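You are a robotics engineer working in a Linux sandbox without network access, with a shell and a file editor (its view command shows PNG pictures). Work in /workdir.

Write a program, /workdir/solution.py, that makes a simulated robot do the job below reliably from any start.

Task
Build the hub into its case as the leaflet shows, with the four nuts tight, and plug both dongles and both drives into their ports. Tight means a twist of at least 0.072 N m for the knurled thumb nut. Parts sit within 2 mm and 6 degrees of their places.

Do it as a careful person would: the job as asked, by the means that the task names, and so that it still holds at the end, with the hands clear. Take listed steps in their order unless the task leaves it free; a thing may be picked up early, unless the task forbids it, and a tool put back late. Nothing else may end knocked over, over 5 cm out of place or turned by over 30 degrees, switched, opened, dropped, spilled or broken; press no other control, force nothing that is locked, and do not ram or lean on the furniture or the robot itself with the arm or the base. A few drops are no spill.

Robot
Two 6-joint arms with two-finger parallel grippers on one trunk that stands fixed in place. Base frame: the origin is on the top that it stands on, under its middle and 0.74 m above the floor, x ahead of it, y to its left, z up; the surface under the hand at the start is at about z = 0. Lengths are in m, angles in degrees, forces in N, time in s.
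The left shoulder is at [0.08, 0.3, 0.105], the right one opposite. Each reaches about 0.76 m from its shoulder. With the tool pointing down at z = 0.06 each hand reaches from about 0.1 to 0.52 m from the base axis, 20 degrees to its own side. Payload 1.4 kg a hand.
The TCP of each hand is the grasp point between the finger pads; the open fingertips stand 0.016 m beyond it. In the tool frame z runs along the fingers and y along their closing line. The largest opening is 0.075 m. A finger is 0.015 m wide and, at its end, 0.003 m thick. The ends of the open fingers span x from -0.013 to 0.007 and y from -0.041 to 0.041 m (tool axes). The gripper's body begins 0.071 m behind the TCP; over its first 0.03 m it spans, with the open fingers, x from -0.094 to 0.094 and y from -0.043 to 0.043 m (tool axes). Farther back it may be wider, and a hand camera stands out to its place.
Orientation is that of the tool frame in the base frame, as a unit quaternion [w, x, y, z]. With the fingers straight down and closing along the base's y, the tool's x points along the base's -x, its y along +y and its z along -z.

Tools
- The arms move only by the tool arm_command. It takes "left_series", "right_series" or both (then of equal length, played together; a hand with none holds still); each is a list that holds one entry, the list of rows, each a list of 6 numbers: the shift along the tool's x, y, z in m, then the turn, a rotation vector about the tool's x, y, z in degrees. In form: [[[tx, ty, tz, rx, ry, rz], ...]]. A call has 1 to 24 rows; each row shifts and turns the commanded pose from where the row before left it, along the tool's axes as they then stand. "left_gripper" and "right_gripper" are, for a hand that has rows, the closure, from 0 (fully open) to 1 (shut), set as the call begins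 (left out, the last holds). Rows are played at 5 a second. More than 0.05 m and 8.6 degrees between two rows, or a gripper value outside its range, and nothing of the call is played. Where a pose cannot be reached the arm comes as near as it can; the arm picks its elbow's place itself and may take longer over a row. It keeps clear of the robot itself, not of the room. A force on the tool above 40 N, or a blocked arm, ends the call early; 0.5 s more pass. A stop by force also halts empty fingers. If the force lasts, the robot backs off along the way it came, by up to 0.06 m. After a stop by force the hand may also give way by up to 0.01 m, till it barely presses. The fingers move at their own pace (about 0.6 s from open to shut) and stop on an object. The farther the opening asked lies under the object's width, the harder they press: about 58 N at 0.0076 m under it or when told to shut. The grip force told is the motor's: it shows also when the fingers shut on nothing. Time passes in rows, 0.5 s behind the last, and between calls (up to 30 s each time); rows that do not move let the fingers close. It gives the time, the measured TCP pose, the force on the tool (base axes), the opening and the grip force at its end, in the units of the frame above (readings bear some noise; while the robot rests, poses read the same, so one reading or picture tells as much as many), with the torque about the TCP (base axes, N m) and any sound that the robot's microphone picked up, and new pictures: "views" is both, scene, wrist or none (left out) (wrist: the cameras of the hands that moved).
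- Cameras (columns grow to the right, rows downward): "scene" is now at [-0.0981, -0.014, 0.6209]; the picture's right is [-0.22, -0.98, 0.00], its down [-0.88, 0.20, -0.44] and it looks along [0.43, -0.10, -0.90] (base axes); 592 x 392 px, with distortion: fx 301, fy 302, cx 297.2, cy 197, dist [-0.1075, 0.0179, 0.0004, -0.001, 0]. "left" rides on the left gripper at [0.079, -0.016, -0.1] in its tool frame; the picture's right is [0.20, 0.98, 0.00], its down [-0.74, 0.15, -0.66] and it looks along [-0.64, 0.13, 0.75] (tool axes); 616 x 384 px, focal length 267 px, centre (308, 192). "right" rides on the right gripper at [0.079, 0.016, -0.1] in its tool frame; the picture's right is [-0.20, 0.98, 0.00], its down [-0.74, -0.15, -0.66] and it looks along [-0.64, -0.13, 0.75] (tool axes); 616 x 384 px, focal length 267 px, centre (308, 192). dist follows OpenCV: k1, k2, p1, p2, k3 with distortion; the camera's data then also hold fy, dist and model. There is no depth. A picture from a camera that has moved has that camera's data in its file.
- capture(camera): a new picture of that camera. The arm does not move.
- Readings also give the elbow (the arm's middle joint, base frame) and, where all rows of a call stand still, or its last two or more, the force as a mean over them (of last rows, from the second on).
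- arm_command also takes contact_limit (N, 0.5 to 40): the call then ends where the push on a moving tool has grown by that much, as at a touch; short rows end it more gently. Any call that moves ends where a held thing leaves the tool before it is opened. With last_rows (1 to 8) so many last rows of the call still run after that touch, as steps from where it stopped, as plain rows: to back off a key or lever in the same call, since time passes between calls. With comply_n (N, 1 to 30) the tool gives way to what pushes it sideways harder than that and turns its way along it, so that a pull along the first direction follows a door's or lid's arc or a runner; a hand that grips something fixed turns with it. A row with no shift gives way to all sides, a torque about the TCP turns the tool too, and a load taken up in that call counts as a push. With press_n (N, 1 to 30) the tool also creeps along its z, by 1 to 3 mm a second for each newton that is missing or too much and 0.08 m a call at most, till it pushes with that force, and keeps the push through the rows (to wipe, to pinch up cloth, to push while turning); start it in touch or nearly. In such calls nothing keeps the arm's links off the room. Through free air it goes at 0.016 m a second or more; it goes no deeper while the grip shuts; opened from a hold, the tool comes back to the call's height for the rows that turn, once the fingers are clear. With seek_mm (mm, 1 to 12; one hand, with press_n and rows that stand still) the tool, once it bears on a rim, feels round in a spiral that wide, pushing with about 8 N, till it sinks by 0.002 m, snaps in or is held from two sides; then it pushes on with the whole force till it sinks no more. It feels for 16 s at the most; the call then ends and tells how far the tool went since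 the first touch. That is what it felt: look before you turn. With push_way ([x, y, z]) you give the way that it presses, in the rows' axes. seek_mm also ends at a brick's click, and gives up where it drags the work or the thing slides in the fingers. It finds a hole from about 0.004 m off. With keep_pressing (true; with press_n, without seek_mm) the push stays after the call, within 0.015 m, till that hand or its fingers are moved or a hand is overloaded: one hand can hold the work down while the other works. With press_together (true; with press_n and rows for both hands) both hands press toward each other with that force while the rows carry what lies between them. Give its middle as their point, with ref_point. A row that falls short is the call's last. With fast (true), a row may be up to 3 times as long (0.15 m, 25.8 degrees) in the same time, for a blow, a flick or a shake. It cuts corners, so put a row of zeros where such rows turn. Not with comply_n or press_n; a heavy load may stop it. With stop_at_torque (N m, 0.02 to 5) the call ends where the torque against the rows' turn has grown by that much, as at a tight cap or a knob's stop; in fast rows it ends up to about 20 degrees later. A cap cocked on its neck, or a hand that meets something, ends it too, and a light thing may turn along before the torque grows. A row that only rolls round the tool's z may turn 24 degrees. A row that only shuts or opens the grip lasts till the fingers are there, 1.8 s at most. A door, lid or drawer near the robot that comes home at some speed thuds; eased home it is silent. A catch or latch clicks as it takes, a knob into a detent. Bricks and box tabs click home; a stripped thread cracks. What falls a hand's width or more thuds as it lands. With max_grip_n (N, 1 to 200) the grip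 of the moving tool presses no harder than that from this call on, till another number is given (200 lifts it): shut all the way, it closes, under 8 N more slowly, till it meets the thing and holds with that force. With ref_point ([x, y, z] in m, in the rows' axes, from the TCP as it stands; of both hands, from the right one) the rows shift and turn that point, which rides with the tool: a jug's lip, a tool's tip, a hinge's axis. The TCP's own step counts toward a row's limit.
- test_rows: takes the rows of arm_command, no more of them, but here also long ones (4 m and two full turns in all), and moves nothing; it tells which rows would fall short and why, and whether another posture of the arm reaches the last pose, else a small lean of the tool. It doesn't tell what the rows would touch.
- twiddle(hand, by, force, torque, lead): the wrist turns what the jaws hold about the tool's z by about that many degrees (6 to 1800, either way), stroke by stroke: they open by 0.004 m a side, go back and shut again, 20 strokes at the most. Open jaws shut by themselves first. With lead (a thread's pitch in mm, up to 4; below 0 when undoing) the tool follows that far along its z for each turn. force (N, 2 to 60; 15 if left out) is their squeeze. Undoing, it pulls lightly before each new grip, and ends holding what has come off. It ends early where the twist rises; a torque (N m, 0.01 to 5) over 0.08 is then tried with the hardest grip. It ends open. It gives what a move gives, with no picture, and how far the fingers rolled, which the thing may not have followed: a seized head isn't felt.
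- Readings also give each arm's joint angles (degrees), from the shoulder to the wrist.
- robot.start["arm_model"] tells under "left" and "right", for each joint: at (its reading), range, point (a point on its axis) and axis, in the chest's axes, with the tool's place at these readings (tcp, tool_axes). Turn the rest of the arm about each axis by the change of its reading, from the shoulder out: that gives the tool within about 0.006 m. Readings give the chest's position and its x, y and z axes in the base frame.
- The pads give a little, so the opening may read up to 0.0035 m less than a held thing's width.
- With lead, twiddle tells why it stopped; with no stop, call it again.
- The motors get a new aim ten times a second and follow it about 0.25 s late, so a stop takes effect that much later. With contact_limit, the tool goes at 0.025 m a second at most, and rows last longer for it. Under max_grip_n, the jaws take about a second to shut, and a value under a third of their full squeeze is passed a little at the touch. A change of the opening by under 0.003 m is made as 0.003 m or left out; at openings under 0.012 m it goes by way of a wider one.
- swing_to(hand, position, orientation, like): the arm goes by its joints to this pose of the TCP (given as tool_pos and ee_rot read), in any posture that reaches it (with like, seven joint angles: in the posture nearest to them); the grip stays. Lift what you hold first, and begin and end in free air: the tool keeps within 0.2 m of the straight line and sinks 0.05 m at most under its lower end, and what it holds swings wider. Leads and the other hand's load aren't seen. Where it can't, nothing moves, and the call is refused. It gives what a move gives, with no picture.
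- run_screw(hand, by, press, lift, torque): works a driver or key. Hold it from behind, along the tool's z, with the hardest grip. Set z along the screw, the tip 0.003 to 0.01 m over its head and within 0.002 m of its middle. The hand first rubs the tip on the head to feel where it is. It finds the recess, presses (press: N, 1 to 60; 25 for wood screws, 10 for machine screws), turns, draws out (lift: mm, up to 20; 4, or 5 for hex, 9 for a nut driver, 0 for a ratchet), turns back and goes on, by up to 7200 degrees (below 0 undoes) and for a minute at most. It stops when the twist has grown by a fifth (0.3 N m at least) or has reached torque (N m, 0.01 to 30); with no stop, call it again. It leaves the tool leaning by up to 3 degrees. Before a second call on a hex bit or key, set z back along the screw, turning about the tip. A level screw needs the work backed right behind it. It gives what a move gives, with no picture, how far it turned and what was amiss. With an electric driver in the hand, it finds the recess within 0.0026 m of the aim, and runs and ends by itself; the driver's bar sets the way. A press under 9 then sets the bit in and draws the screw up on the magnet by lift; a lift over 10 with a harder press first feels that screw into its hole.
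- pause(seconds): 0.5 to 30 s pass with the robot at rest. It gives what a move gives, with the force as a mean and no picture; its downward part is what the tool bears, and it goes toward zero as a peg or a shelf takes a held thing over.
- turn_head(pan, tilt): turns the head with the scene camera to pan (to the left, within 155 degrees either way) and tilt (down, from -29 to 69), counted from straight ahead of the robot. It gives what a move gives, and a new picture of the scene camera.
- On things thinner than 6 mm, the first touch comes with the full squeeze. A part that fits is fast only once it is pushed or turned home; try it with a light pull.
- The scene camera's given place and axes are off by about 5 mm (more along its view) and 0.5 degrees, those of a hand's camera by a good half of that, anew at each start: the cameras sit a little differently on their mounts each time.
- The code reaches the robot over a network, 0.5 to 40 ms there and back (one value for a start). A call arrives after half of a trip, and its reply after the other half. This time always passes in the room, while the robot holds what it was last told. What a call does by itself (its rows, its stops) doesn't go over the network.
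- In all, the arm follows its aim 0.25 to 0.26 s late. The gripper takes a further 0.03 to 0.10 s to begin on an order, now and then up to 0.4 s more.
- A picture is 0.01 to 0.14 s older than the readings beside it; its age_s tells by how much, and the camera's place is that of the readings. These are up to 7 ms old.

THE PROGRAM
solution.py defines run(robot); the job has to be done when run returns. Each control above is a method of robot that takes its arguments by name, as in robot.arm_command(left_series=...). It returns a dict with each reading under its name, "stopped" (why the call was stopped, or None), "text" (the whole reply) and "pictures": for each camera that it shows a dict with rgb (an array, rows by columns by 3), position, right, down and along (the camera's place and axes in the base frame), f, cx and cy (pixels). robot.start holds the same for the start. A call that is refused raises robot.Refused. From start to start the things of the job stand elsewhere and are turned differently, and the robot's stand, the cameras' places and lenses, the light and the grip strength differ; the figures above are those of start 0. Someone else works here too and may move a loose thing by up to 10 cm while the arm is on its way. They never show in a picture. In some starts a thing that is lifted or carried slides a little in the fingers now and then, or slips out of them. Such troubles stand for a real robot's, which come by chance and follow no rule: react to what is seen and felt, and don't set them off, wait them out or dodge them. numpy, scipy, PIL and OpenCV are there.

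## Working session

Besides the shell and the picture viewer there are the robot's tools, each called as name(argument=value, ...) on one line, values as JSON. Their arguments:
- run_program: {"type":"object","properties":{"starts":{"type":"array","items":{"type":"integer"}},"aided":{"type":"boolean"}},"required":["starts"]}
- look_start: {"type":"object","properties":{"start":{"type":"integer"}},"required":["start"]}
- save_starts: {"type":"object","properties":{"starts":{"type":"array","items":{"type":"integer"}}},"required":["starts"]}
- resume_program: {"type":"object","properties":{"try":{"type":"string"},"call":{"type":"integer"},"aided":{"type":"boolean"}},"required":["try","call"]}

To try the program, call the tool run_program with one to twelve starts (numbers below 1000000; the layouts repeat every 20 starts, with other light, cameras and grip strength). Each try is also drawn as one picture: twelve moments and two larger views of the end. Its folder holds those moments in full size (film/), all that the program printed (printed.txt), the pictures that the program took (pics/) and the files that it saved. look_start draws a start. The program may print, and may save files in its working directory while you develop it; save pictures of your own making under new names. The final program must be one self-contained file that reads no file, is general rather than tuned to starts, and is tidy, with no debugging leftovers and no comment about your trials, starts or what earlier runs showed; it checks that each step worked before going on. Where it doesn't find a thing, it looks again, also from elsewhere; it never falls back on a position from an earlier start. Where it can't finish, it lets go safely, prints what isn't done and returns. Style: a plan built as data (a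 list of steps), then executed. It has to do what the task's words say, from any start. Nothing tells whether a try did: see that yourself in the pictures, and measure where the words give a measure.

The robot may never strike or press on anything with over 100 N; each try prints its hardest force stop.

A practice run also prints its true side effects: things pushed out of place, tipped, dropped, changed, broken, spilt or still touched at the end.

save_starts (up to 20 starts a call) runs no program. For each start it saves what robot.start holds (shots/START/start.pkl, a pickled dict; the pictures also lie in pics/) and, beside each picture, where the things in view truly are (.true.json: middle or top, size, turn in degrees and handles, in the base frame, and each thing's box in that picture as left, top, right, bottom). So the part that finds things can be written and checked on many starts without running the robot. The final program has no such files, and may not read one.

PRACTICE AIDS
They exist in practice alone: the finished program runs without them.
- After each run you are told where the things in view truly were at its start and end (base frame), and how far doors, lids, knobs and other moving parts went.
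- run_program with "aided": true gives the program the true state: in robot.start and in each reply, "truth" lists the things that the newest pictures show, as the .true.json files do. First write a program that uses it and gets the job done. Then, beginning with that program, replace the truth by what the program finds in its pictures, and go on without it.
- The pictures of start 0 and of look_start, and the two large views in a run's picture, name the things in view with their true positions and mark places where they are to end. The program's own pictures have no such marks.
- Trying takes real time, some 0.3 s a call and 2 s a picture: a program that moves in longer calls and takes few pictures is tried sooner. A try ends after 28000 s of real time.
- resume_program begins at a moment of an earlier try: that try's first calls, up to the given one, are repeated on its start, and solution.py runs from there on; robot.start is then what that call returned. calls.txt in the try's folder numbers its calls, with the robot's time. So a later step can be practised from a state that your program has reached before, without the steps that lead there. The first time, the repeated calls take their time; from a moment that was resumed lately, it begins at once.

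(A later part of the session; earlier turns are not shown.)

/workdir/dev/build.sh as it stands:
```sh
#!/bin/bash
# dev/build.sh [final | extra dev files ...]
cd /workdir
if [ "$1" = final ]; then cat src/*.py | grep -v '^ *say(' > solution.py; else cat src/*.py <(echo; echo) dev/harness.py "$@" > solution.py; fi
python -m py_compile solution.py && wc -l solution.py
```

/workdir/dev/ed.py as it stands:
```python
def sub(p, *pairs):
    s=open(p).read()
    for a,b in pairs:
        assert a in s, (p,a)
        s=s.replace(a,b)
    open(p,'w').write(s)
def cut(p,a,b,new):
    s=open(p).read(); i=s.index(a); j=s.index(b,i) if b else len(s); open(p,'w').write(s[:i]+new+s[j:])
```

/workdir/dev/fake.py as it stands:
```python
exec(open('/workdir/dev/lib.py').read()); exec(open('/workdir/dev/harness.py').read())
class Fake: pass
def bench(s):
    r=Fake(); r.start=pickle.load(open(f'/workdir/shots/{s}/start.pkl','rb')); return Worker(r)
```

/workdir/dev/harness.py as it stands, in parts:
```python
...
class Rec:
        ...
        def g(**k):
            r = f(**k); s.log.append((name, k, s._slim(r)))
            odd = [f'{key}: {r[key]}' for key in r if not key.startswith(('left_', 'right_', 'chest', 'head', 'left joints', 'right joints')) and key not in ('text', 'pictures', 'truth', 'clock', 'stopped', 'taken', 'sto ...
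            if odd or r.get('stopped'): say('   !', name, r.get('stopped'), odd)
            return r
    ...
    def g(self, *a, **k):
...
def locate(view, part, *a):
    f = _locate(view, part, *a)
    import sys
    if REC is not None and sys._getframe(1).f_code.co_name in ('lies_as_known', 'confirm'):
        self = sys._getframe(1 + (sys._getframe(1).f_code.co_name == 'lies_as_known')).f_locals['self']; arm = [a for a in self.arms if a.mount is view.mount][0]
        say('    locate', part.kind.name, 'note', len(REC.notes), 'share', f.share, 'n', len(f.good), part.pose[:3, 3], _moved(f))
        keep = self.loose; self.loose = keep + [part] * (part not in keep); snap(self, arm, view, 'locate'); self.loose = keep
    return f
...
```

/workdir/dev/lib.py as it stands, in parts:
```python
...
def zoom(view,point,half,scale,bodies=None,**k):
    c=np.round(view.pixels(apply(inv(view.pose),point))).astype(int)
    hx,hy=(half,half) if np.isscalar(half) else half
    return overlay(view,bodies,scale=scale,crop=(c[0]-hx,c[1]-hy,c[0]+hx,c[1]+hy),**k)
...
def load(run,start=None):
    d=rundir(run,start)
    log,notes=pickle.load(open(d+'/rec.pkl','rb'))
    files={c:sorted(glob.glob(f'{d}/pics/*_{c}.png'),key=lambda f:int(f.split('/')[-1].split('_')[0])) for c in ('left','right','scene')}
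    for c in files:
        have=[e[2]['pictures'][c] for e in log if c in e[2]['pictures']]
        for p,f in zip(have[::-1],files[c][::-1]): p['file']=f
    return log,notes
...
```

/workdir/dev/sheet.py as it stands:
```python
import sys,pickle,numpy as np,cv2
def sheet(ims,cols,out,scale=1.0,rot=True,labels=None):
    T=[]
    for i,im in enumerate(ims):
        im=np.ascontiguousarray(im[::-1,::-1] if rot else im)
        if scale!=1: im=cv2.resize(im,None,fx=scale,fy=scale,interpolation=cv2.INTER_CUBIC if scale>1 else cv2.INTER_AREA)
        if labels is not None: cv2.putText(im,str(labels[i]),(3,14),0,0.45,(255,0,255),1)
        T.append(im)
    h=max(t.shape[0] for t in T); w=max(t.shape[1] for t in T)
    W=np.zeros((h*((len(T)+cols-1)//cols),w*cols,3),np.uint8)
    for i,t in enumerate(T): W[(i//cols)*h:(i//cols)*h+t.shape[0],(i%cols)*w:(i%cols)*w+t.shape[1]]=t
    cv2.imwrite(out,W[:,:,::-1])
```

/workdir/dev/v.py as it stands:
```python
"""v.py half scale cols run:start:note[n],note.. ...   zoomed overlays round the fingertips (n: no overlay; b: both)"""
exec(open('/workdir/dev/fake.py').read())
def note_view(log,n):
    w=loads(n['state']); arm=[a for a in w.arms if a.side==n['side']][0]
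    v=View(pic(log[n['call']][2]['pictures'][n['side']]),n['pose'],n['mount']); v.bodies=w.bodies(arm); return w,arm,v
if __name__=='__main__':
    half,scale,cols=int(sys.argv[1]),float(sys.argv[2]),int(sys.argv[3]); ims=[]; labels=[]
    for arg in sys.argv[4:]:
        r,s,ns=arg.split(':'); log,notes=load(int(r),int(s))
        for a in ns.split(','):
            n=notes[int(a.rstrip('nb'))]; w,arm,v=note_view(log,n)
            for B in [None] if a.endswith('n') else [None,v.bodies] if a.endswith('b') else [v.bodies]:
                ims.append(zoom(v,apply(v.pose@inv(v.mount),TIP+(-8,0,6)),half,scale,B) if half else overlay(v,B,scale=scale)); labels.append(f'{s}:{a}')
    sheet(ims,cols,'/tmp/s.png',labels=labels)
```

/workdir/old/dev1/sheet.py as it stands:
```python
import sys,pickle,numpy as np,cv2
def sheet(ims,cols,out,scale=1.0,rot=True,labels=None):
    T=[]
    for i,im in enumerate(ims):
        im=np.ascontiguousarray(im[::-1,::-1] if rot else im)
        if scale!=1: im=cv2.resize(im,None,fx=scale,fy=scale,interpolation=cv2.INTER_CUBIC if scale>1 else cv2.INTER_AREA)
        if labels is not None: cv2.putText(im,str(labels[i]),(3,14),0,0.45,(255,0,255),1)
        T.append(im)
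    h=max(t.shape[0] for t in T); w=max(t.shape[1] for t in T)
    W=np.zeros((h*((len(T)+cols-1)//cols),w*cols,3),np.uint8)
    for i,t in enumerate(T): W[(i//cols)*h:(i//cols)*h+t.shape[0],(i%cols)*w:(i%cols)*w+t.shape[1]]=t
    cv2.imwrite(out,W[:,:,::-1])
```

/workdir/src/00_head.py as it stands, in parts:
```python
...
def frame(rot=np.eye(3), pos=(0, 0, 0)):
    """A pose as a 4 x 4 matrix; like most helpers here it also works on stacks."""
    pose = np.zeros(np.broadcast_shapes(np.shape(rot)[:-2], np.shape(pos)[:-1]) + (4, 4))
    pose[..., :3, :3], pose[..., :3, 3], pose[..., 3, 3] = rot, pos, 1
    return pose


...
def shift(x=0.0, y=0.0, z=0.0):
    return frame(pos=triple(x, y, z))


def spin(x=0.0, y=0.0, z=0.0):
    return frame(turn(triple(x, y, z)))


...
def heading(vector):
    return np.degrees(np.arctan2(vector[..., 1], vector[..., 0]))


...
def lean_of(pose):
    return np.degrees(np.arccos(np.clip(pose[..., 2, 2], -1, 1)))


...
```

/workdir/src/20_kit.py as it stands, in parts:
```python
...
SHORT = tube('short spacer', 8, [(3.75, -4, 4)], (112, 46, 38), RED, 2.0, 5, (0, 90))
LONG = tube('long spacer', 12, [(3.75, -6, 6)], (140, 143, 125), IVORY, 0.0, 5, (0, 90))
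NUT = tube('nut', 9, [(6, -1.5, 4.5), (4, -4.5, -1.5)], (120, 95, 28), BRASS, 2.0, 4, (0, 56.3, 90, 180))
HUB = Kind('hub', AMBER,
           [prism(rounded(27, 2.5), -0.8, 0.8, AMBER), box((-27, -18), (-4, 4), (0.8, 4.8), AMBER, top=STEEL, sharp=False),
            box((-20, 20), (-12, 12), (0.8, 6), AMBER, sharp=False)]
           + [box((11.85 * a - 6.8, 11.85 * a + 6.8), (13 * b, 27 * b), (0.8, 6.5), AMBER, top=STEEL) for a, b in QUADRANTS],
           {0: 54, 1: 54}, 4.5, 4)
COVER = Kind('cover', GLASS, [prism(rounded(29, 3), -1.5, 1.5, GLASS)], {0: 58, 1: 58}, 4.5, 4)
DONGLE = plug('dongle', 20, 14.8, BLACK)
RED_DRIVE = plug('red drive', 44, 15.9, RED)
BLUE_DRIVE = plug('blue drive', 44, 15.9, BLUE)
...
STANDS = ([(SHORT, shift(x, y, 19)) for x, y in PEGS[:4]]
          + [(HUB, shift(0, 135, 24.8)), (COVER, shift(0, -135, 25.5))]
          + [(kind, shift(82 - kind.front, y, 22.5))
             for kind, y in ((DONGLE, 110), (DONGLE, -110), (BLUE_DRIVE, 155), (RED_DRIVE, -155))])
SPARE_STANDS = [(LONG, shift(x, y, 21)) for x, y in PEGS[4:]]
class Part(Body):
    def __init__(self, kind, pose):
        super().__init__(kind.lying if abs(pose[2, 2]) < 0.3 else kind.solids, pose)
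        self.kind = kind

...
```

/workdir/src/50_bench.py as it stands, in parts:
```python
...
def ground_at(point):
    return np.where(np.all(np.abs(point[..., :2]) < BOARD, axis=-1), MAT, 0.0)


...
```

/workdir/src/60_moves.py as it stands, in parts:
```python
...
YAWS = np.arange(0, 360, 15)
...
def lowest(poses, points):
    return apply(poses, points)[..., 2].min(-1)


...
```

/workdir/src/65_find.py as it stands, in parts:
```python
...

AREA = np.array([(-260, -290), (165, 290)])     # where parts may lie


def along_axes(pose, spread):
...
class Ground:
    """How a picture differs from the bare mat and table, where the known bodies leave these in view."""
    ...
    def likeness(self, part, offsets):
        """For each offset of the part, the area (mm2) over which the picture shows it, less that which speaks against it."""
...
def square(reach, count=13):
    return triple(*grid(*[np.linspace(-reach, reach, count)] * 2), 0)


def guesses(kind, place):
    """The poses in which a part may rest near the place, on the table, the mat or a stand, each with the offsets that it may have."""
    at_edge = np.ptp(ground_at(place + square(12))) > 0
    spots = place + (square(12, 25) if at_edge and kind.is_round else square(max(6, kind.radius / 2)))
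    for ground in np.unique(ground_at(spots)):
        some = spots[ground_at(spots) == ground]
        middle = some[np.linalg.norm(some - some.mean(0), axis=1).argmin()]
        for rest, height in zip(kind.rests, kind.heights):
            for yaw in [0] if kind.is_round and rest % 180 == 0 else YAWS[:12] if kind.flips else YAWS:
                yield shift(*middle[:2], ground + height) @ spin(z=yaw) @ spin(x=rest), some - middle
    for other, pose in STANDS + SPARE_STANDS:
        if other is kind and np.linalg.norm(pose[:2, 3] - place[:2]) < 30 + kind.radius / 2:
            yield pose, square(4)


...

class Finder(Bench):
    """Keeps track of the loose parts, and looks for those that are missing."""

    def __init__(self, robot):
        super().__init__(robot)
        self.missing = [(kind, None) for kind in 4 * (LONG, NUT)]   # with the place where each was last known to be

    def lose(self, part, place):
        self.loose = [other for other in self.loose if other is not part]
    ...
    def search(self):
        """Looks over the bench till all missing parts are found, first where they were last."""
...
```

View /tmp/s.png

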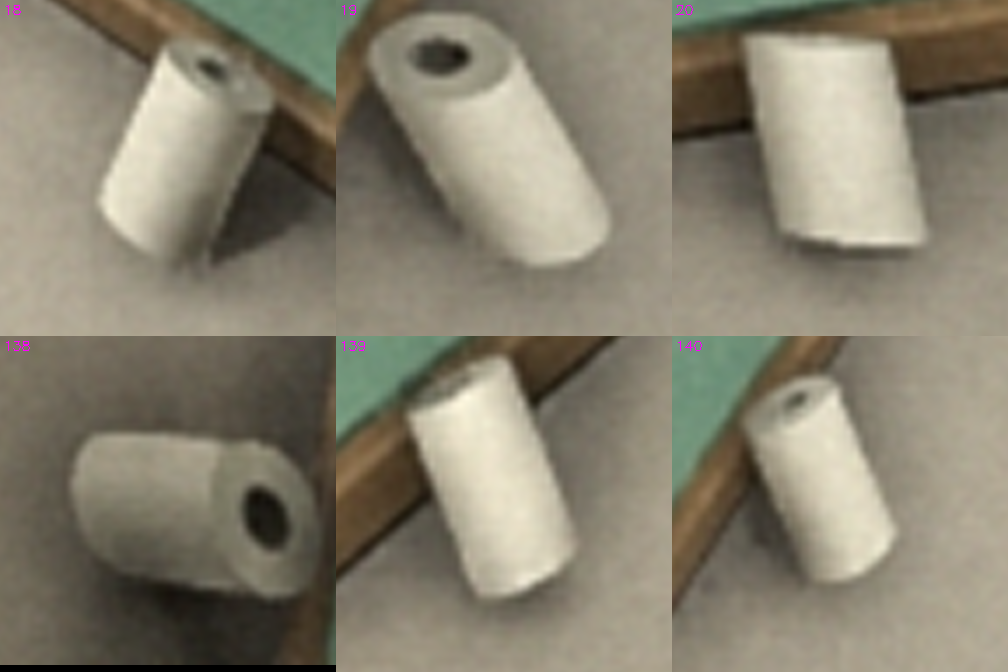

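```bash
cd /workdir && cat dev/lib.py | head -60; cat > /tmp/t1.py <<'E'
exec(open('/workdir/dev/v.py').read().split("if __name__")[0])
import re,time
def cases(run,start):
    lines=open(f'/workdir/runs/{run:03d}_start{start}/log.txt').read().split('\n') if os.path.exists(f'/workdir/runs/{run:03d}_start{start}/log.txt') else open(glob.glob(f'/workdir/runs/{run:03d}_start{start}/**/log.txt',recursive=True)[0]).read().split('\n')
    out=[];recent=[]
    for l in lines:
        m=re.search(r'look \w+ note (\d+) placed',l)
        if m: recent.append(int(m.group(1)))
        m=re.search(r'identify (.*?) \[(.*?)\] ([\d.]+)(.*)',l)
        if m: out.append((m.group(1),np.array(m.group(2).split(),float),float(m.group(3)),recent[-3:],m.group(4)))
    return out
KINDS={k.name:k for k in (SHORT,LONG,NUT,HUB,COVER,DONGLE,RED_DRIVE,BLUE_DRIVE)}
def leaning(views,kind,place,leans,lying):
    grounds=[Ground(v) for v in views]; res=[]
    at_edge = np.ptp(ground_at(place + square(12))) > 0
    spots = place + (square(12, 25) if at_edge else square(6))
    for ground in np.unique(ground_at(spots)):
        some = spots[ground_at(spots) == ground]
        middle = some[np.linalg.norm(some - some.mean(0), axis=1).argmin()]
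        for lean,yaw in itertools.product(leans,YAWS):
            pose=shift(*middle[:2], ground - lowest(spin(x=lean),kind.points)) @ spin(z=yaw) @ spin(x=lean); offsets=some-middle
            def mk(p):
                q=Part(kind,p)
                if lying: q.solids=kind.lying
                return q
            scores = np.mean([g.likeness(mk(pose), offsets) for g in grounds], 0) / kind.radius ** 2
            if scores.max()>-0.3:
                part=mk(frame(pos=offsets[scores.argmax()]) @ pose)
                share = np.mean([locate(view, part, (1, 1, 0, 0, 0, 5)).share for view in views])
                res.append((share+0.3*scores.max(),share,scores.max(),lean,yaw,*part.pose[:3,3]))
    return sorted(res,reverse=True)
if __name__=='__main__':
    log,notes=load(45,215)
    for name,place,merit,ks,rest in cases(45,215)[3:14]:
        if merit>0.6: continue
        views=[note_view(log,notes[k])[2] for k in ks]
        for lying in (0,1):
            t=time.time(); r=leaning(views,KINDS[name],place,(30,40,50,60,70),lying)
            print(name,place,ks,lying,len(r),round(time.time()-t,1),np.array(r[0]) if r else None)
E
OMP_NUM_THREADS=1 python /tmp/t1.py
```

```text
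import glob, pickle, sys, json, time
sys.path.insert(0,'/workdir/dev')
for _f in sorted(glob.glob('/workdir/src/*.py')): exec(compile(open(_f).read(), _f, 'exec'))
from sheet import sheet
np.set_printoptions(precision=2, suppress=True, linewidth=200)
def overlay(view,bodies,wanted=None,scale=3,crop=None,gap=0.4):
    im=cv2.resize(np.clip(view.rgb,0,255).astype(np.uint8),None,fx=scale,fy=scale,interpolation=cv2.INTER_CUBIC)
    if bodies:
        line=view.outline(bodies,bodies if wanted is None else wanted,spacing=2.0,gap=gap)
        sp,n,_=view.place(bodies,line)
        for p in sp:
            x,y=np.round((p+0.5)*scale-0.5).astype(int); im[y:y+1+(scale>2),x:x+1+(scale>2)]=(255,0,255)
    if crop is not None: im=im[max(0,int(crop[1]*scale)):max(1,int(crop[3]*scale)),max(0,int(crop[0]*scale)):max(1,int(crop[2]*scale))]
    return im if im.size else np.zeros((4,4,3),np.uint8)
def zoom(view,point,half,scale,bodies=None,**k):
    c=np.round(view.pixels(apply(inv(view.pose),point))).astype(int)
    hx,hy=(half,half) if np.isscalar(half) else half
    return overlay(view,bodies,scale=scale,crop=(c[0]-hx,c[1]-hy,c[0]+hx,c[1]+hy),**k)
def rundir(run,start=None):
    if isinstance(run,str): return run if run.startswith('/') else '/workdir/runs/'+run
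    return sorted(glob.glob(f'/workdir/runs/{run:03d}_start{"*" if start is None else start}'))[0]
def load(run,start=None):
    d=rundir(run,start)
    log,notes=pickle.load(open(d+'/rec.pkl','rb'))
    files={c:sorted(glob.glob(f'{d}/pics/*_{c}.png'),key=lambda f:int(f.split('/')[-1].split('_')[0])) for c in ('left','right','scene')}
    for c in files:
        have=[e[2]['pictures'][c] for e in log if c in e[2]['pictures']]
        for p,f in zip(have[::-1],files[c][::-1]): p['file']=f
    return log,notes
def pic(p): return dict(p,rgb=cv2.imread(p['file'])[:,:,::-1].copy())Traceback (most recent call last):
  File "/tmp/t1.py", line 34, in <module>
    for name,place,merit,ks,rest in cases(45,215)[3:14]:
                                    ~~~~~^^^^^^^^
  File "/tmp/t1.py", line 4, in cases
    lines=open(f'/workdir/runs/{run:03d}_start{start}/log.txt').read().split('\n') if os.path.exists(f'/workdir/runs/{run:03d}_start{start}/log.txt') else open(glob.glob(f'/workdir/runs/{run:03d}_start{start}/**/log.txt',recursive=True)[0]).read().split('\n')
                                                                                      ^^
NameError: name 'os' is not defined. Did you forget to import 'os'?
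```

```bash
cd /workdir && sed -i 's/^import re,time/import re,time,os/' /tmp/t1.py && OMP_NUM_THREADS=1 python /tmp/t1.py
```

```text
Still running in the background as job /tmp/bash_jobs.1000/d21e10d8a1db (pid 16526).
```

```bash
cat /tmp/bash_jobs.1000/d21e10d8a1db/stdout /tmp/bash_jobs.1000/d21e10d8a1db/stderr; cat /tmp/bash_jobs.1000/d21e10d8a1db/rc; ps aux | grep t1.py | head
```

```text
long spacer [-159.86 -122.66    6.05] [18, 19, 20] 0 120 66.9 [   0.78    0.7     0.24   50.     75.   -155.3  -122.69    6.73]
long spacer [-159.86 -122.66    6.05] [18, 19, 20] 1 120 64.0 [   0.88    0.76    0.38   40.     75.   -155.51 -122.53    7.01]
nut [ 72.12 -75.16  14.75] [22, 23, 24] 0 33 15.9 [  0.19   0.27  -0.25  60.   270.    71.62 -76.27  16.15]
nut [ 72.12 -75.16  14.75] [22, 23, 24] 1 36 16.2 [  0.18   0.24  -0.2   70.   270.    71.74 -76.07  16.35]
nut [ 18.73 284.58   4.55] [26, 27, 28] 0 120 30.6 [  0.22   0.25  -0.08  70.     0.    18.73 287.58   6.15]
nut [ 18.73 284.58   4.55] [26, 27, 28] 1 120 31.9 [  0.27   0.23   0.12  70.     0.    21.73 288.58   6.15]
nut [-41.34 283.79   4.55] [41, 42, 43] 0 120 32.9 [  0.26   0.21   0.17  70.   345.   -42.34 286.79   6.15]
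nut [-41.34 283.79   4.55] [41, 42, 43] 1 120 30.4 [  0.24   0.21   0.11  70.   315.   -41.34 286.79   6.15]
long spacer [-158.46 -124.81    6.05] [138, 139, 140] 0 120 55.2 [   0.76    0.66    0.34   50.     60.   -155.02 -122.93    6.73]
long spacer [-158.46 -124.81    6.05] [138, 139, 140] 1 120 55.9 [   0.98    0.81    0.54   40.     75.   -155.3  -122.53    7.01]
long spacer [-157.42 -122.73    6.05] [165, 166, 167] 0 120 53.1 [   0.47    0.49   -0.06   50.     75.   -156.53 -122.6     6.73]
long spacer [-157.42 -122.73    6.05] [165, 166, 167] 1 62 47.2 [   0.7     0.66    0.13   40.     90.   -155.56 -122.45    7.01]
long spacer [157.   207.77   6.05] [185, 186, 187] 0 147 54.3 [  0.24   0.33  -0.29  70.   345.   147.91 196.87  15.78]
long spacer [157.   207.77   6.05] [185, 186, 187] 1 120 59.9 [  0.13   0.14  -0.02  60.   285.   169.   202.77   6.25]
0
agent    16657  0.0  0.0   4320  2636 ?        S    22:52   0:00 grep t1.py
```

```bash
cd /workdir && python - <<'E'
exec(open('/workdir/dev/ed.py').read())
sub('src/20_kit.py',("kind.lying if abs(pose[2, 2]) < 0.3 else kind.solids","kind.lying if abs(pose[2, 2]) < 0.85 else kind.solids"))
s=open('src/65_find.py').read()
a=s.index('def guesses('); b=s.index('class Finder(')
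new='''def guesses(kind, place, leans, yaws):
    """The poses in which a part may lie near the place, on the table, the mat or a stand, each with the offsets that it may have."""
    at_edge = np.ptp(ground_at(place + square(12))) > 0
    spots = place + (square(12, 25) if at_edge and kind.is_round else square(max(6, kind.radius / 2)))
    for ground in np.unique(ground_at(spots)):
        some = spots[ground_at(spots) == ground]
        middle = some[np.linalg.norm(some - some.mean(0), axis=1).argmin()]
        for lean in leans:
            height = ground - lowest(spin(x=lean), kind.points)
            for yaw in [0] if kind.is_round and lean % 180 == 0 else yaws[yaws < 180] if kind.flips and lean == 90 else yaws:
                yield shift(*middle[:2], height) @ spin(z=yaw) @ spin(x=lean), some - middle
    for other, pose in STANDS + SPARE_STANDS:
        if other is kind and np.linalg.norm(pose[:2, 3] - place[:2]) < 30 + kind.radius / 2:
            yield pose, square(4)


def likeliest(grounds, kind, options, count=None):
    """The merit of the option that fits the pictures best, and the part that lies so; the `count` most promising ones are fitted."""
    scored, best = [], (0.0, None)
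    for pose, offsets in options:
        scores = np.mean([ground.likeness(Part(kind, pose), offsets) for ground in grounds], 0) / kind.radius ** 2
        if scores.max() > -0.3:
            scored.append((scores.max(), Part(kind, frame(pos=offsets[scores.argmax()]) @ pose)))
    for score, part in sorted(scored, key=lambda each: -each[0])[:count]:
        share = np.mean([locate(ground.view, part, (1, 1, 0, 0, 0, 5)).share for ground in grounds])
        best = max(best, (share + 0.3 * score, part), key=lambda each: each[0])
    return best


def identify(views, kind, place):
    """The part of this kind that lies near the place as the views show it, at rest or propped against something, if there is one."""
    grounds = [Ground(view) for view in views]
    merit, part = likeliest(grounds, kind, guesses(kind, place, kind.rests, YAWS))
    if merit < 0.7 and kind.is_round:
        other, propped = likeliest(grounds, kind, guesses(kind, place, PROPPED, YAWS[::2]), 8)
        say('   propped', merit, other)
        merit, part = max((merit, part), (other - 0.1, propped), key=lambda each: each[0])
    say('   identify', kind.name, place, merit, *([lean_of(part.pose), part.pose[:3, 3], heading(part.pose[:3, 0])] if part else []))
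    return part if merit > 0.55 else None


'''
s=s[:a]+new+s[b:]
s=s.replace("AREA = np.array([(-260, -290), (165, 290)])     # where parts may lie\n","AREA = np.array([(-260, -290), (165, 290)])     # where parts may lie\nPROPPED = (40, 55, 70)                          # leans of a round part that rests against something\n")
open('src/65_find.py','w').write(s)
E
cat > /tmp/t2.py <<'E'
exec(open('/tmp/t1.py').read().split("def leaning")[0])
def say(*a): print('     ',*[np.round(x,2) if not isinstance(x,str) else x for x in a],flush=True)
for arg in sys.argv[1:]:
    r,s,a,b=map(int,arg.split(':')); log,notes=load(r,s)
    for name,place,merit,ks,rest in cases(r,s)[a:b]:
        views=[note_view(log,notes[k])[2] for k in ks]
        t=time.time(); identify(views,KINDS[name],place); print(s,'was',merit,rest,round(time.time()-t,1),'s',flush=True)
E
grep -h identify runs/042_start209/log.txt | head -12
(OMP_NUM_THREADS=1 timeout 400 python /tmp/t2.py 45:215:3:5 45:215:11:14 45:215:19:22 > /tmp/o1.txt 2>&1 &  OMP_NUM_THREADS=1 timeout 400 python /tmp/t2.py 42:209:0:12 > /tmp/o2.txt 2>&1; wait); cat /tmp/o1.txt /tmp/o2.txt
```

```text
[49]    identify long spacer [-203.72   73.05    6.05] 0.9 0.0 [-199.03   71.77    6.05] 0.0
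[56]    identify nut [ -4.65 231.67   4.55] 0.55
[65]    identify nut [122.28 -30.78  14.75] 0.55
[73]    identify long spacer [-159.58 -149.53    6.05] 0.55
[83]    identify nut [ 17.38 284.7    4.55] 0.55
[91]    identify nut [ 36.36 241.79   4.55] 0.92 180.0 [ 36.4  241.14   4.55] 0.0
[103]    identify long spacer [-196.83 -179.34    6.05] 1.02 0.0 [-191.43 -178.53    6.05] 0.0
[110]    identify long spacer [-137.85  -14.68   16.25] 1.12 0.0 [-134.85  -18.49   16.25] 0.0
[118]    identify nut [  90.9  -198.69   14.75] 0.94 0.0 [  89.43 -198.11   14.75] 0.0
[126]    identify nut [133.38 -25.1   14.75] 1.09 0.0 [132.83 -26.45  14.75] 0.0
[172]    identify long spacer [-49.93 167.86  16.25] 1.15 0.0 [-48.02 171.28  16.25] 0.0
[178]    identify nut [-40.02 283.99   4.55] 0.55
         propped 0.52 0.87
         identify long spacer [-159.86 -122.66    6.05] 0.77 40.0 [-155.51 -122.53    7.01] 77.55
215 was 0.55  22.7 s
         propped 0.17 0.18
         identify nut [ 72.12 -75.16  14.75] 0.17 90.0 [ 69.92 -76.6   16.2 ] 113.32
215 was 0.55  13.0 s
         propped 0.5 0.97
         identify long spacer [-158.46 -124.81    6.05] 0.87 40.0 [-155.3  -122.53    7.01] 77.55
215 was 0.55  22.9 s
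         propped 0.29 0.7
         identify long spacer [-157.42 -122.73    6.05] 0.6 40.0 [-155.56 -122.45    7.01] 77.12
215 was 0.55  21.5 s
         propped 0.13 0.07
         identify long spacer [157.   207.77   6.05] 0.13 90.0 [169.   203.77   3.75] 90.0
215 was 0.55  22.8 s
         propped 0.2 0.61
         identify long spacer [-155.55 -121.27    6.05] 0.51 40.0 [-155.28 -124.68    7.01] 114.46
215 was 0.55  20.0 s
         propped 0.4 0.84
         identify long spacer [-159.7  -121.9     6.05] 0.74 40.0 [-155.51 -122.45    7.01] 76.86
215 was 0.55  22.8 s
         propped 0.53 0.9
         identify long spacer [-158.4  -121.45    6.05] 0.8 40.0 [-155.26 -123.02    7.01] 77.05
215 was 0.55  23.0 s
         identify long spacer [-203.72   73.05    6.05] 0.94 0.0 [-199.03   71.77    6.05] 0.0
209 was 0.9  0.0 [-199.03   71.77    6.05] 0.0 1.6 s
         propped 0.59 0.56
         identify nut [ -4.65 231.67   4.55] 0.59 56.3 [ -8.62 229.49   5.82] 155.02
209 was 0.55  44.0 s
         propped 0.26 0.21
         identify nut [122.28 -30.78  14.75] 0.26 90.0 [132.11 -24.45  16.2 ] 44.59
209 was 0.55  11.1 s
         propped 0.0 0.0
         identify long spacer [-159.58 -149.53    6.05] 0.0
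209 was 0.55  19.9 s
         propped 0.09 0.08
         identify nut [ 17.38 284.7    4.55] 0.09 180.0 [ 23.38 289.7    4.55] 0.0
209 was 0.55  18.1 s
         identify nut [ 36.36 241.79   4.55] 0.88 180.0 [ 36.46 241.15   4.55] 0.0
209 was 0.92  180.0 [ 36.4  241.14   4.55] 0.0 13.6 s
         identify long spacer [-196.83 -179.34    6.05] 1.02 0.0 [-191.43 -178.53    6.05] 0.0
209 was 1.02  0.0 [-191.43 -178.53    6.05] 0.0 2.0 s
         identify long spacer [-137.85  -14.68   16.25] 1.12 0.0 [-134.85  -18.49   16.25] 0.0
209 was 1.12  0.0 [-134.85  -18.49   16.25] 0.0 3.4 s
         identify nut [  90.9  -198.69   14.75] 0.95 0.0 [  89.43 -198.11   14.75] 0.0
209 was 0.94  0.0 [  89.43 -198.11   14.75] 0.0 13.4 s
         identify nut [133.38 -25.1   14.75] 1.1 0.0 [132.84 -26.45  14.75] 0.0
209 was 1.09  0.0 [132.83 -26.45  14.75] 0.0 15.6 s
         identify long spacer [-49.93 167.86  16.25] 1.15 0.0 [-48.02 171.28  16.25] 0.0
209 was 1.15  0.0 [-48.02 171.28  16.25] 0.0 3.7 s
         propped 0.25 0.34
         identify nut [-40.02 283.99   4.55] 0.25 56.3 [-42.45 285.9    5.82] 67.99
209 was 0.55  18.4 s
```

```bash
cd /workdir && grep -hE 'identify|pick nut|RETRY|MISSING' runs/042_start209/log.txt | tail -n +13 | cut -c1-170; (OMP_NUM_THREADS=1 timeout 400 python /tmp/t2.py 42:209:12:20 > /tmp/o2.txt 2>&1; wait); cat /tmp/o2.txt;  OMP_NUM_THREADS=1 python - <<'E'
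exec(open('/tmp/t1.py').read().split("def leaning")[0])
log,notes=load(42,209)
ims=[];labels=[]
cs=cases(42,209)
for name,place,merit,ks,rest in (cs[1],cs[3]):
  for k in ks:
    w,arm,v=note_view(log,notes[k])
    ims.append(zoom(v,place,30,5,None)); labels.append(str(k))
sheet(ims,3,'/tmp/s.png',labels=labels)
E
```

```text
[184]    identify nut [-14.56 287.08   4.55] 0.55
[191] MISSING ['nut']
[272] RETRY the spacer does not come off its peg
[285]    identify nut [ -6.36 232.57   4.55] 0.75 90.0 [ -7.22 230.22   6.  ] 164.81
[292]    identify short spacer [-113.9   112.19   14.25] 1.05 90.0 [-113.52  112.43   13.95] 173.77
[534]   pick nut right [  89.43 -198.11   14.75] lean 0.0 yaw,tilt [-0.  0.] -> [-33.4 -23.4  60.6] [135.   0.] merit -4.96
[691]   pick nut right [132.83 -26.45  14.75] lean 0.0 yaw,tilt [-90.   0.] -> [-33.4  23.4  60.6] [150.   0.] merit -7.02
[844]   pick nut left [ -7.22 230.22   6.  ] lean 90.0 yaw,tilt [74.81 10.  ] -> [-125.    50.    16.2] [30. 10.] merit -26.81
[849] RETRY the nut is not where it was
[861]    identify nut [ 26.15 285.04   4.55] 0.55
[868]    identify nut [ -6.64 230.81   4.55] 0.87 56.3 [ -7.52 231.45   5.82] 156.77
[868]   pick nut left [ -7.52 231.45   5.82] lean 56.3 yaw,tilt [-113.23   10.  ] -> [-125.     50.     15.68] [180. -38.] merit -14.9
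[876] RETRY the hand does not get down to the nut
[878]   pick nut left [ -7.1  230.47   5.82] lean 56.3 yaw,tilt [66.84  2.5 ] -> [-125.     50.     15.83] [-60.  38.] merit -16.74
[894]   pick nut right [-124.41   49.1    14.75] lean 0.0 yaw,tilt [60.  0.] -> [ 13.4 -23.4  60.6] [135.67   0.  ] merit -5.01
[1045]   pick nut left [ 36.4  241.14   4.55] lean 180.0 yaw,tilt [-0. 38.] -> [-125.     50.     17.11] [-150.  -38.] merit -29.03
[1064]   pick nut left [-126.47   48.87   16.2 ] lean 90.0 yaw,tilt [ 30.23 -38.  ] -> [-125.    50.    18.5] [-60.  38.] merit -9.33
[1081]   pick nut right [-125.28   49.23   14.75] lean 0.0 yaw,tilt [60.  0.] -> [13.4 23.4 60.6] [134.76   0.  ] merit -6.18
[1087] RETRY the nut is not where it was
[1099]    identify nut [-75.54  20.17  14.75] 0.86 0.0 [-75.14  21.75  14.75] 0.0
[1099]   pick nut right [-75.14  21.75  14.75] lean 0.0 yaw,tilt [120.   0.] -> [13.4 23.4 60.6] [135.   0.] merit -6.37
         propped 0.17 0.15
         identify nut [-14.56 287.08   4.55] 0.17 90.0 [-13.56 284.08   6.  ] 0.0
209 was 0.55  17.2 s
         identify nut [ -6.36 232.57   4.55] 0.83 56.3 [ -7.73 230.96   5.82] 151.14
209 was 0.75  90.0 [ -7.22 230.22   6.  ] 164.81 12.9 s
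         identify short spacer [-113.9   112.19   14.25] 1.1 90.0 [-113.61  112.43   13.95] -8.63
209 was 1.05  90.0 [-113.52  112.43   13.95] 173.77 3.8 s
         propped 0.13 0.13
         identify nut [ 26.15 285.04   4.55] 0.13 56.3 [ 23.15 289.04   5.82] 15.0
209 was 0.55  17.7 s
         identify nut [ -6.64 230.81   4.55] 0.96 56.3 [ -7.54 231.37   5.82] 156.59
209 was 0.87  56.3 [ -7.52 231.45   5.82] 156.77 27.8 s
         identify nut [-75.54  20.17  14.75] 0.86 0.0 [-75.13  21.75  14.75] 0.0
209 was 0.86  0.0 [-75.14  21.75  14.75] 0.0 13.4 s
```

View /tmp/s.png

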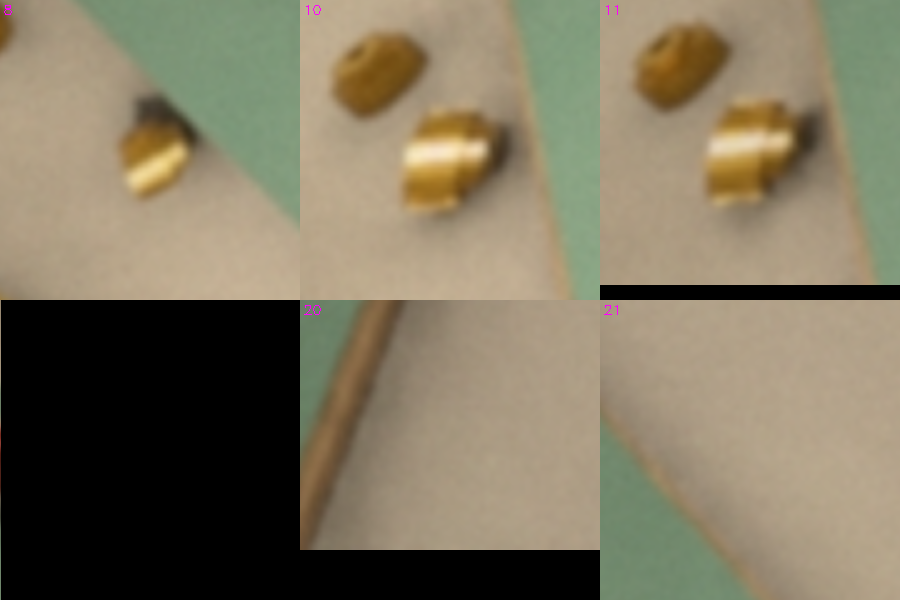

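```bash
cd /workdir && cat dev/resume.sh; dev/resume.sh 45 215 8 9
```

```text
#!/bin/bash
# resume.sh run start step [stop] [extra files]: builds a program that goes on from that checkpoint, prints the call
cd /workdir; f=$(ls runs/$(printf %03d $1)_start$2/state_$3_*.bin | head -1); call=$(basename $f .bin | cut -d_ -f3)
echo "RESUME = ($3, $call, '$(base64 -w0 $f)'); STOP = ${4:-None}" > /tmp/resume.py
dev/build.sh "${@:5}" /tmp/resume.py; echo "try $(basename $(dirname $f)) call $call"
1950 solution.py
try 045_start215 call 373
```

resume_program(try="045_start215", call=373)

```text
start 215: the program ran to its end; ended at 1036 s after 93 calls; force stops 0; side effects: none; picture: runs/046_start215/film.png
truly, at the start (base frame, m): soldered hub middle [0.371, 0.13, 0.028], turned -90.0 degrees; case cover middle [0.371, -0.14, 0.026], turned -90.0 degrees; knurled thumb nut middle [0.328, 0.051, 0.015], turned -49.0 degrees; knurled thumb nut middle [0.402, 0.197, 0.015], turned -92.0 degrees; knurled thumb nut middle [0.442, -0.081, 0.015], turned -90.0 degrees; knurled thumb nut middle [0.358, -0.057, 0.015], turned -107.0 degrees; short dongle middle [0.449, 0.105, 0.023], turned -90.0 degrees; long drive middle [0.437, -0.16, 0.023], turned -90.0 degrees; short dongle middle [0.449, -0.115, 0.023], turned -90.0 degrees; long drive middle [0.437, 0.15, 0.023], turned -90.0 degrees; yellow towel middle [0.361, 0.381, 0.022], its own corners [[0.413, 0.492, 0.007], [0.317, 0.48, 0.001], [0.3, 0.423, 0.009], [0.439, 0.289, 0.001]], 20% lying open; teal t-shirt middle [0.318, -0.579, 0.046], its own corners (two of the hem, then the upper outer ends) [[0.219, -0.536, 0.002], [0.251, -0.555, 0.001], [0.221, -0.619, 0.03], [0.221, -0.604,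 0.004]], the middle of its top edge [0.376, -0.6, 0.078], 12% lying open; case bottom middle [0.361, -0.005, 0.043], turned -90.0 degrees; case kit board middle [0.371, -0.005, 0.015], turned -90.0 degrees; hub case leaflet middle [0.642, 0.01, 0.133], turned -92.0 degrees
truly, at the end (base frame, m): soldered hub middle [0.361, -0.005, 0.044], turned -90.0 degrees; case cover middle [0.371, -0.14, 0.026], turned -90.0 degrees; long spacer middle [0.337, -0.028, 0.047], turned 2.0 degrees; short spacer middle [0.337, -0.028, 0.036], turned 162.0 degrees; long spacer middle [0.384, -0.028, 0.047], turned -157.0 degrees; long spacer middle [0.338, 0.018, 0.047], turned 26.0 degrees; short spacer middle [0.338, 0.018, 0.036], turned -29.0 degrees; long spacer middle [0.384, 0.018, 0.047], turned 166.0 degrees; knurled thumb nut middle [0.328, 0.051, 0.015], turned -49.0 degrees; knurled thumb nut middle [0.402, 0.197, 0.015], turned -92.0 degrees; knurled thumb nut middle [0.382, -0.049, 0.015], turned -78.0 degrees; knurled thumb nut middle [0.358, -0.057, 0.015], turned -107.0 degrees; short dongle middle [0.449, 0.105, 0.023], turned -90.0 degrees; long drive middle [0.437, -0.16, 0.023], turned -90.0 degrees; short dongle middle [0.449, -0.115, 0.023], turned -90.0 degrees; long drive middle [0.437, 0.15, 0.023], turned -90.0 degrees
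[373] MISSING ['long spacer']
[393] RETRY the hand does not get down to the long spacer
[402] RETRY the hand does not get down to the long spacer
[373] STEP 8 stack long spacer [23.4 23.4 15.6]
```

```bash
cd /workdir && cut -c1-190 runs/046_start215/log.txt | grep -v ' look ' | head -70; cat src/40_arm.py | sed -n 120,314p
```

```text
[373] MISSING ['long spacer']
[373] CHECKPOINT 8
[373] STEP 8 stack long spacer [23.4 23.4 15.6]
[384]    propped 0.46 0.95
[384]    identify long spacer [-158.57 -125.27    6.05] 0.85 40.0 [-155.29 -122.69    7.01] 76.9
[384]   pick long spacer right [-155.29 -122.69    7.01] lean 40.0 yaw,tilt [166.9  10. ] -> [-125.     25.     19.07] [180. -30.] merit -14.13
[388]     locate long spacer note 5 share 0.39 n 15 [-155.29 -122.69    7.01] [0. 0. 0. 0. 0. 0.]
[393]   TROUBLE in pick : the hand does not get down to the long spacer
[393] RETRY the hand does not get down to the long spacer
[395]   pick long spacer right [-155.29 -122.69    7.01] lean 40.0 yaw,tilt [166.9  10. ] -> [-125.     25.     19.07] [180. -30.] merit -18.01
[397]     locate long spacer note 7 share 0.5 n 15 [-152.46 -127.65    7.01] [-4.2  -2.97  2.49  0.   -1.27 -1.51]
[402]   TROUBLE in pick : the hand does not get down to the long spacer
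[402] RETRY the hand does not get down to the long spacer
[404]   pick long spacer left [-152.46 -127.65    7.01] lean 40.0 yaw,tilt [-175.07   15.  ] -> [-125.     25.     19.05] [-120.  -20.] merit -23.01
[410]     locate long spacer note 9 share 0.67 n 6 [-155.39 -122.92    7.01] [ 3.81  3.11 -2.61 -0.    1.42  1.69]
[416]     grip 2.5 6.5 50.2
[418]     load note 11 share 0.19 n 23 [ 6.01 -0.    8.57] [0. 0. 0. 0. 0. 0.]
[418]    sits [ 0.4   0.   -1.35] miss [ 1.13 -0.22  1.11] reach 462.48
[421]     load note 13 share 0.38 n 23 [ 4.66 -0.08  9.15] [-0.42  0.93 -1.05  0.1   0.03 -0.02]
[424]     grip 14.5 14.3 0.1
[436]    identify long spacer [-125.1    25.33   16.25] 1.12 0.0 [-124.6    23.63   16.25] 0.0
[436]   pick long spacer left [-124.6    23.63   16.25] lean 0.0 yaw,tilt [-60.  10.] -> [13.4 23.4 47.1] [ 0. 10.] merit -4.26
[439]     locate long spacer note 19 share 0.94 n 49 [-124.41   23.99   16.25] [0.19 0.35 0.   0.   0.   0.  ]
[442]     grip 2.5 6.1 48.8
[444]     load note 21 share 0.64 n 25 [ 1.16 -0.01 15.35] [-0.19  0.32 -0.02 -0.1  -0.06 -0.  ]
[444]    sits [ 0.64 -0.01 -0.29] miss [ 0.01  0.19 -0.27] reach 340.15
[448]     load note 23 share 0.79 n 26 [ 1.28 -0.02 15.48] [-0.05  0.08 -0.14 -0.09 -0.05  0.  ]
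[452]     approached [-0.09 -0.55 -0.32] trim [ 0.31  0.47 -0.72]
[452]    peck 0.0 0.0
[453]    pecked [-0.61 -0.24 -0.05] [ 2.68 -3.62  5.3 ]
[454]     load note 25 share 0.65 n 23 [ 1.32 -0.01 15.53] [-0.01  0.02 -0.06 -0.11 -0.06 -0.  ]
[454]     load note 26 share 0.64 n 25 [ 0.76  0.05 16.41] [ 0.4  -0.59  0.02 -0.02 -0.01 -0.  ]
[456]     load note 28 share 0.61 n 25 [ 0.73  0.06 16.39] [ 0.02 -0.02  0.02 -0.02 -0.01 -0.  ]
[460]     approached [-0.2   0.28 -0.05] trim [-0.69 -0.84 -1.79]
[460]    peck 0.0 0.0
[461]    pecked [0.25 0.44 9.35] [ 0.99 -1.01  0.8 ]
[462]    down [-0.17  0.72 -0.09] [ 1.2  -0.21  1.  ]
[463]     grip 14.1 13.9 0.0
[466]     locate long spacer note 30 share 0.73 n 30 [13.41 23.02 47.23] [ 0.03 -0.24  0.13  0.    0.    0.  ]
[466]    confirm 0.73 30 [ 0.03 -0.24  0.13]
[466] CHECKPOINT 9
[466] cpu 34.19
        kept[self.PASSING] = np.exp(-np.abs(change) / 0.5)
        self.errors = self.errors * kept
        self.doubt = self.doubt * np.outer(kept, kept) + np.diag((1 - kept ** 2) * self.SPREAD ** 2)
        return reply

    def torques(self, joints):
        return self.chain.torques(joints, -self.push @ self.base[:3, :3])

    def misreading(self, joints, errors):
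        """The true pose is the first of these poses, times the read one, times the second."""
        bent = joints + self.slack + errors[..., self.OFFSET] + errors[..., self.PASSING] + errors[..., self.SAG] * self.torques(joints).sum(0)
        foot = frame(pos=self.chain.points[0])
        return (self.base @ foot @ twist(errors[..., self.FOOT]) @ inv(foot),
                inv(self.chain.pose(joints)) @ self.chain.pose(bent) @ twist(errors[..., self.TOOL]))

    @property
    def pose(self):
        before, after = self.misreading(self.joints, self.errors)
        return before @ self.read @ after

    @property
    def foot(self):
        return apply(self.base, self.chain.points[0])

    def command_for(self, pose):
        """What to ask of the robot so that the tool comes to this pose and exerts its `push` there."""
        joints = self.joints_for(pose)
        for _ in range(2):
            before, after = self.misreading(joints, self.errors)
            reading = inv(before) @ pose @ inv(after)
            joints = self.chain.solve(reading)
        return self.chain.pose(joints - self.GIVE * self.torques(joints)[1])

    def joints_for(self, poses):
        before, _ = self.misreading(self.joints, self.errors)
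        bent = self.errors[self.OFFSET] + self.errors[self.SAG] * self.torques(self.joints).sum(0)
        return self.chain.solve(inv(before) @ poses @ inv(twist(self.errors[self.TOOL]))) - bent

    def between(self, goal, shares):
        """Poses on the way to the goal: the fingertips go round the arm's foot, and the hand turns as the joints would turn it."""
        ends = np.array([self.pose, goal])
        first, last = self.joints_for(ends)
        turned = self.chain.pose(first + np.outer(shares, last - first))
        fixes = twist_of(inv(self.base @ turned[[0, -1]]) @ ends)
        turned = self.base @ turned @ twist(fixes[0] + np.outer(shares, fixes[1] - fixes[0]))
        tips = apply(ends, TIP) - self.foot
        first, last = np.c_[heading(tips), np.linalg.norm(tips[:, :2], axis=1), tips[:, 2]]
        angles, radii, heights = (first + np.outer(shares, last - first)).T
        return frame(turned[:, :3, :3], self.foot + (spin(z=angles) @ shift(radii, 0, heights))[:, :3, 3]) @ frame(pos=-TIP)

    def eased(self, poses):
        """The poses, rolled back and leant outward about the fingertips as far as the arm needs to reach them."""
        rolls, tips = self.joints_for(poses)[:, 5], apply(poses, TIP)
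        excess = rolls - np.clip(rolls, *(self.chain.range[5] + (3, -3)))
        poses = poses @ spin(z=-excess * (self.chain.axes[5] @ self.chain.tool[:3, 2]))
        step = frame(turn(1.5 * unit(np.cross(tips - self.foot, UP))), tips) @ frame(pos=-tips)
        for _ in range(40):
            short = self.leeway(poses)[:, 2:4].min(1) < LEEWAY
            if not short.any():
                break
            poses[short] = step[short] @ poses[short]
        return poses

    def leeway(self, poses):
        """How far each joint stays from its limits at these poses and, last, the hand from its own shoulder and the other one."""
        joints = self.joints_for(poses)
        limits = np.minimum(joints - self.chain.range[:, 0] - (0, 0, 12, 0, 8, 2), self.chain.range[:, 1] - joints - (0, 0, 15, 0, 8, 2))
        away = apply(poses, BULGES[:, :3]) - self.foot
        away[..., 2] = np.maximum(away[..., 2] - 36, 0)
        apart = (apply(poses, np.outer((0, -130, -260), UP)) - self.mate.foot)[..., :2]
        return np.c_[limits, (np.linalg.norm(away, axis=-1) - BULGES[:, 3]).min(-1) / 2, (np.linalg.norm(apart, axis=-1).min(-1) - 135) / 10]

    def camera_spread(self):
        """How far the camera may be off (the root of its covariance), and how the errors go with that."""
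        before, after = self.misreading(self.joints, self.errors + 0.01 * np.eye(len(self.errors)))
        slopes = twist_of(inv(self.pose @ self.mount) @ before @ self.read @ after @ self.mount) / 0.01
        spread = np.linalg.cholesky(slopes.T @ self.doubt @ slopes + self.PICTURE_NOISE)
        return spread, self.doubt @ slopes @ np.linalg.inv(spread).T

    def learn(self, fit):
        """Takes in a fit in which this arm's view was the first free thing."""
        gain = self.camera_spread()[1]
        self.errors = self.errors + gain @ fit.values[:6]
        self.doubt = self.doubt - gain @ (np.eye(6) - fit.covariance[:6, :6]) @ gain.T

    def unsettle(self, distance, strained=False):
        """Allows for the board having slid that far, and for the arm being bent by a push."""
        self.doubt[self.FOOT, self.FOOT] += np.diag([distance, distance, 0, 0, 0, distance / 5]) ** 2
        self.doubt[self.PASSING, self.PASSING] += strained * np.diag([0.15, 0.15, 0.15, 0.4, 0.4, 0.4]) ** 2

    def capture(self):
        return View(self.robot.capture(camera=self.side)['pictures'][self.side], self.pose @ self.mount, self.mount)

    def find_mount(self):
        """Finds where the camera sits on the hand from the outlines of the fingers at three openings."""
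        backdrop = Body([box((-900, 100), (-900, 900), (60, 61), TABLE, sharp=False)])
        spread = (2, 2, 4, 0.2, 0.2, 0.2)
        for width, reaches in ((OPEN, (14, 9, 5, 3, 2)), (12, (4, 3, 2)), (40, (3, 2))):
            self.grip(width)
            view, pair = self.capture(), [Body(finger.solids, finger.pose) for finger in fingers(self.width)]
            view.pose = self.mount
            fit = Fit(view, pair + [backdrop], pair, {view: spread}, reaches, gap=2)
            self.mount, spread = view.pose, fit.roots[0] @ np.linalg.cholesky(fit.covariance)

    def play(self, rows, width=None):
        request = {f'{self.side}_series': [(np.array(rows) * (0.001, 0.001, 0.001, 1, 1, 1)).tolist()]}
        if width is not None:
            self.asked_width = float(np.clip(width, 0, OPEN))
            request[f'{self.side}_gripper'] = 1 - self.asked_width / OPEN
        reply = self.take(self.robot.arm_command(**request))
        self.heard += str(reply.get('heard', ''))
        for row in rows:
            self.command = self.command @ twist(row)
        cut_short = reply['stopped'] or any('reach' in key or 'would meet' in key for key in reply)
        if cut_short:
            self.restart()
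            self.mate.take(reply)
            if np.linalg.norm(self.mate.force) < 6:
                self.mate.restart()
        if self.has_lost_load:
            raise Trouble(f'the {self.load.kind.name} has slipped out of the fingers')
        if cut_short:
            raise Trouble(f'the {self.side} arm did not get through')

    @property
    def has_lost_load(self):
        return self.load is not None and self.squeeze < 2 and self.width < self.asked_width + 1.5

    @property
    def twisting(self):
        """How hard (N m) the hand twists clockwise, as seen from above: the mean of its reading and of what the wrist's lag tells."""
        lag = self.sign * (self.joints - self.chain.solve(self.command))[5]
        return (self.torque[2] + lag / self.GIVE[5]) / 2

    def restart(self):
        """Counts further moves from where the hand is."""
        self.command, self.trim, self.push = self.read, np.zeros(3), np.zeros(3)

    def follow(self, poses, pace=25.0, width=None):
        """Moves through the poses, by `pace` in a row at most and in the steps of 0.1 mm that the robot takes."""
        rows, command = [], self.command
        for pose in poses:
            wanted = self.command_for(frame(pos=self.trim) @ pose)
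            change = twist_of(inv(command) @ wanted)
            for left in range(int(max(np.linalg.norm(change[:3]) / pace, np.linalg.norm(change[3:]) / 8)) + 1, 0, -1):
                rows.append(np.round(twist_of(inv(command) @ wanted) / left, 1))
                command = command @ twist(rows[-1])
        for first in range(0, len(rows), 24):
            self.play(rows[first:first + 24], width)

    def miss(self, goal):
        """How far the fingertips are from where the goal puts them."""
        return apply(goal, TIP) - apply(self.pose, TIP)

    def approach(self, goal, back):
        """Comes to the goal from `back` till it ends in line with it: coming the same way, the joints lag the same."""
        way = unit(back)
        for gain, across in zip((0.9, 0.7, 0.5, 0.4, 0.3, 0.3, 0.3), (0.45, 0.45, 0.45, 0.7, 0.8, 0.9, 1)):
            self.follow([frame(pos=back) @ goal] * 2 + [goal] * 2, pace=2.5)
            miss = self.miss(goal)
            along = miss @ way
            if np.linalg.norm(miss - along * way) < across and abs(along) < 2:
                return
            miss, along = np.clip(miss, -3, 3), np.clip(along, -3, 3)
            self.trim = self.trim + gain * (miss - np.clip(along, -0.8, 0.8) * way)

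    def settle(self, goal, within=0.7):
        """Goes to a pose nearby and shakes the friction out of the joints, lest the hand jump later. Tells whether the way was free."""
        trim = self.trim
        for _ in range(3):
            self.follow([goal, *shift(z=[2.6, -2.2, 1.8, -1.4, 1, -0.6, 0.3, 0]) @ goal], pace=5)
            miss = self.miss(goal)
            self.trim = self.trim + 0.8 * miss
            if np.linalg.norm(miss) < within:
                break
        free = self.trim[2] > trim[2] - 6
        if not free:
            self.trim = trim
        return free

    def press(self, goal, force):
        """Makes for the goal, and pushes with the force (N, world axes) besides."""
        self.push = force
        self.follow([goal] * 2, pace=2.5)

    def relax(self):
        """Ends a push, if there is one."""
        if self.push.any():
            with contextlib.suppress(Trouble):
                self.press(self.pose, 0 * UP)

    def grip(self, width):
        self.play([np.zeros(6)], width)
```

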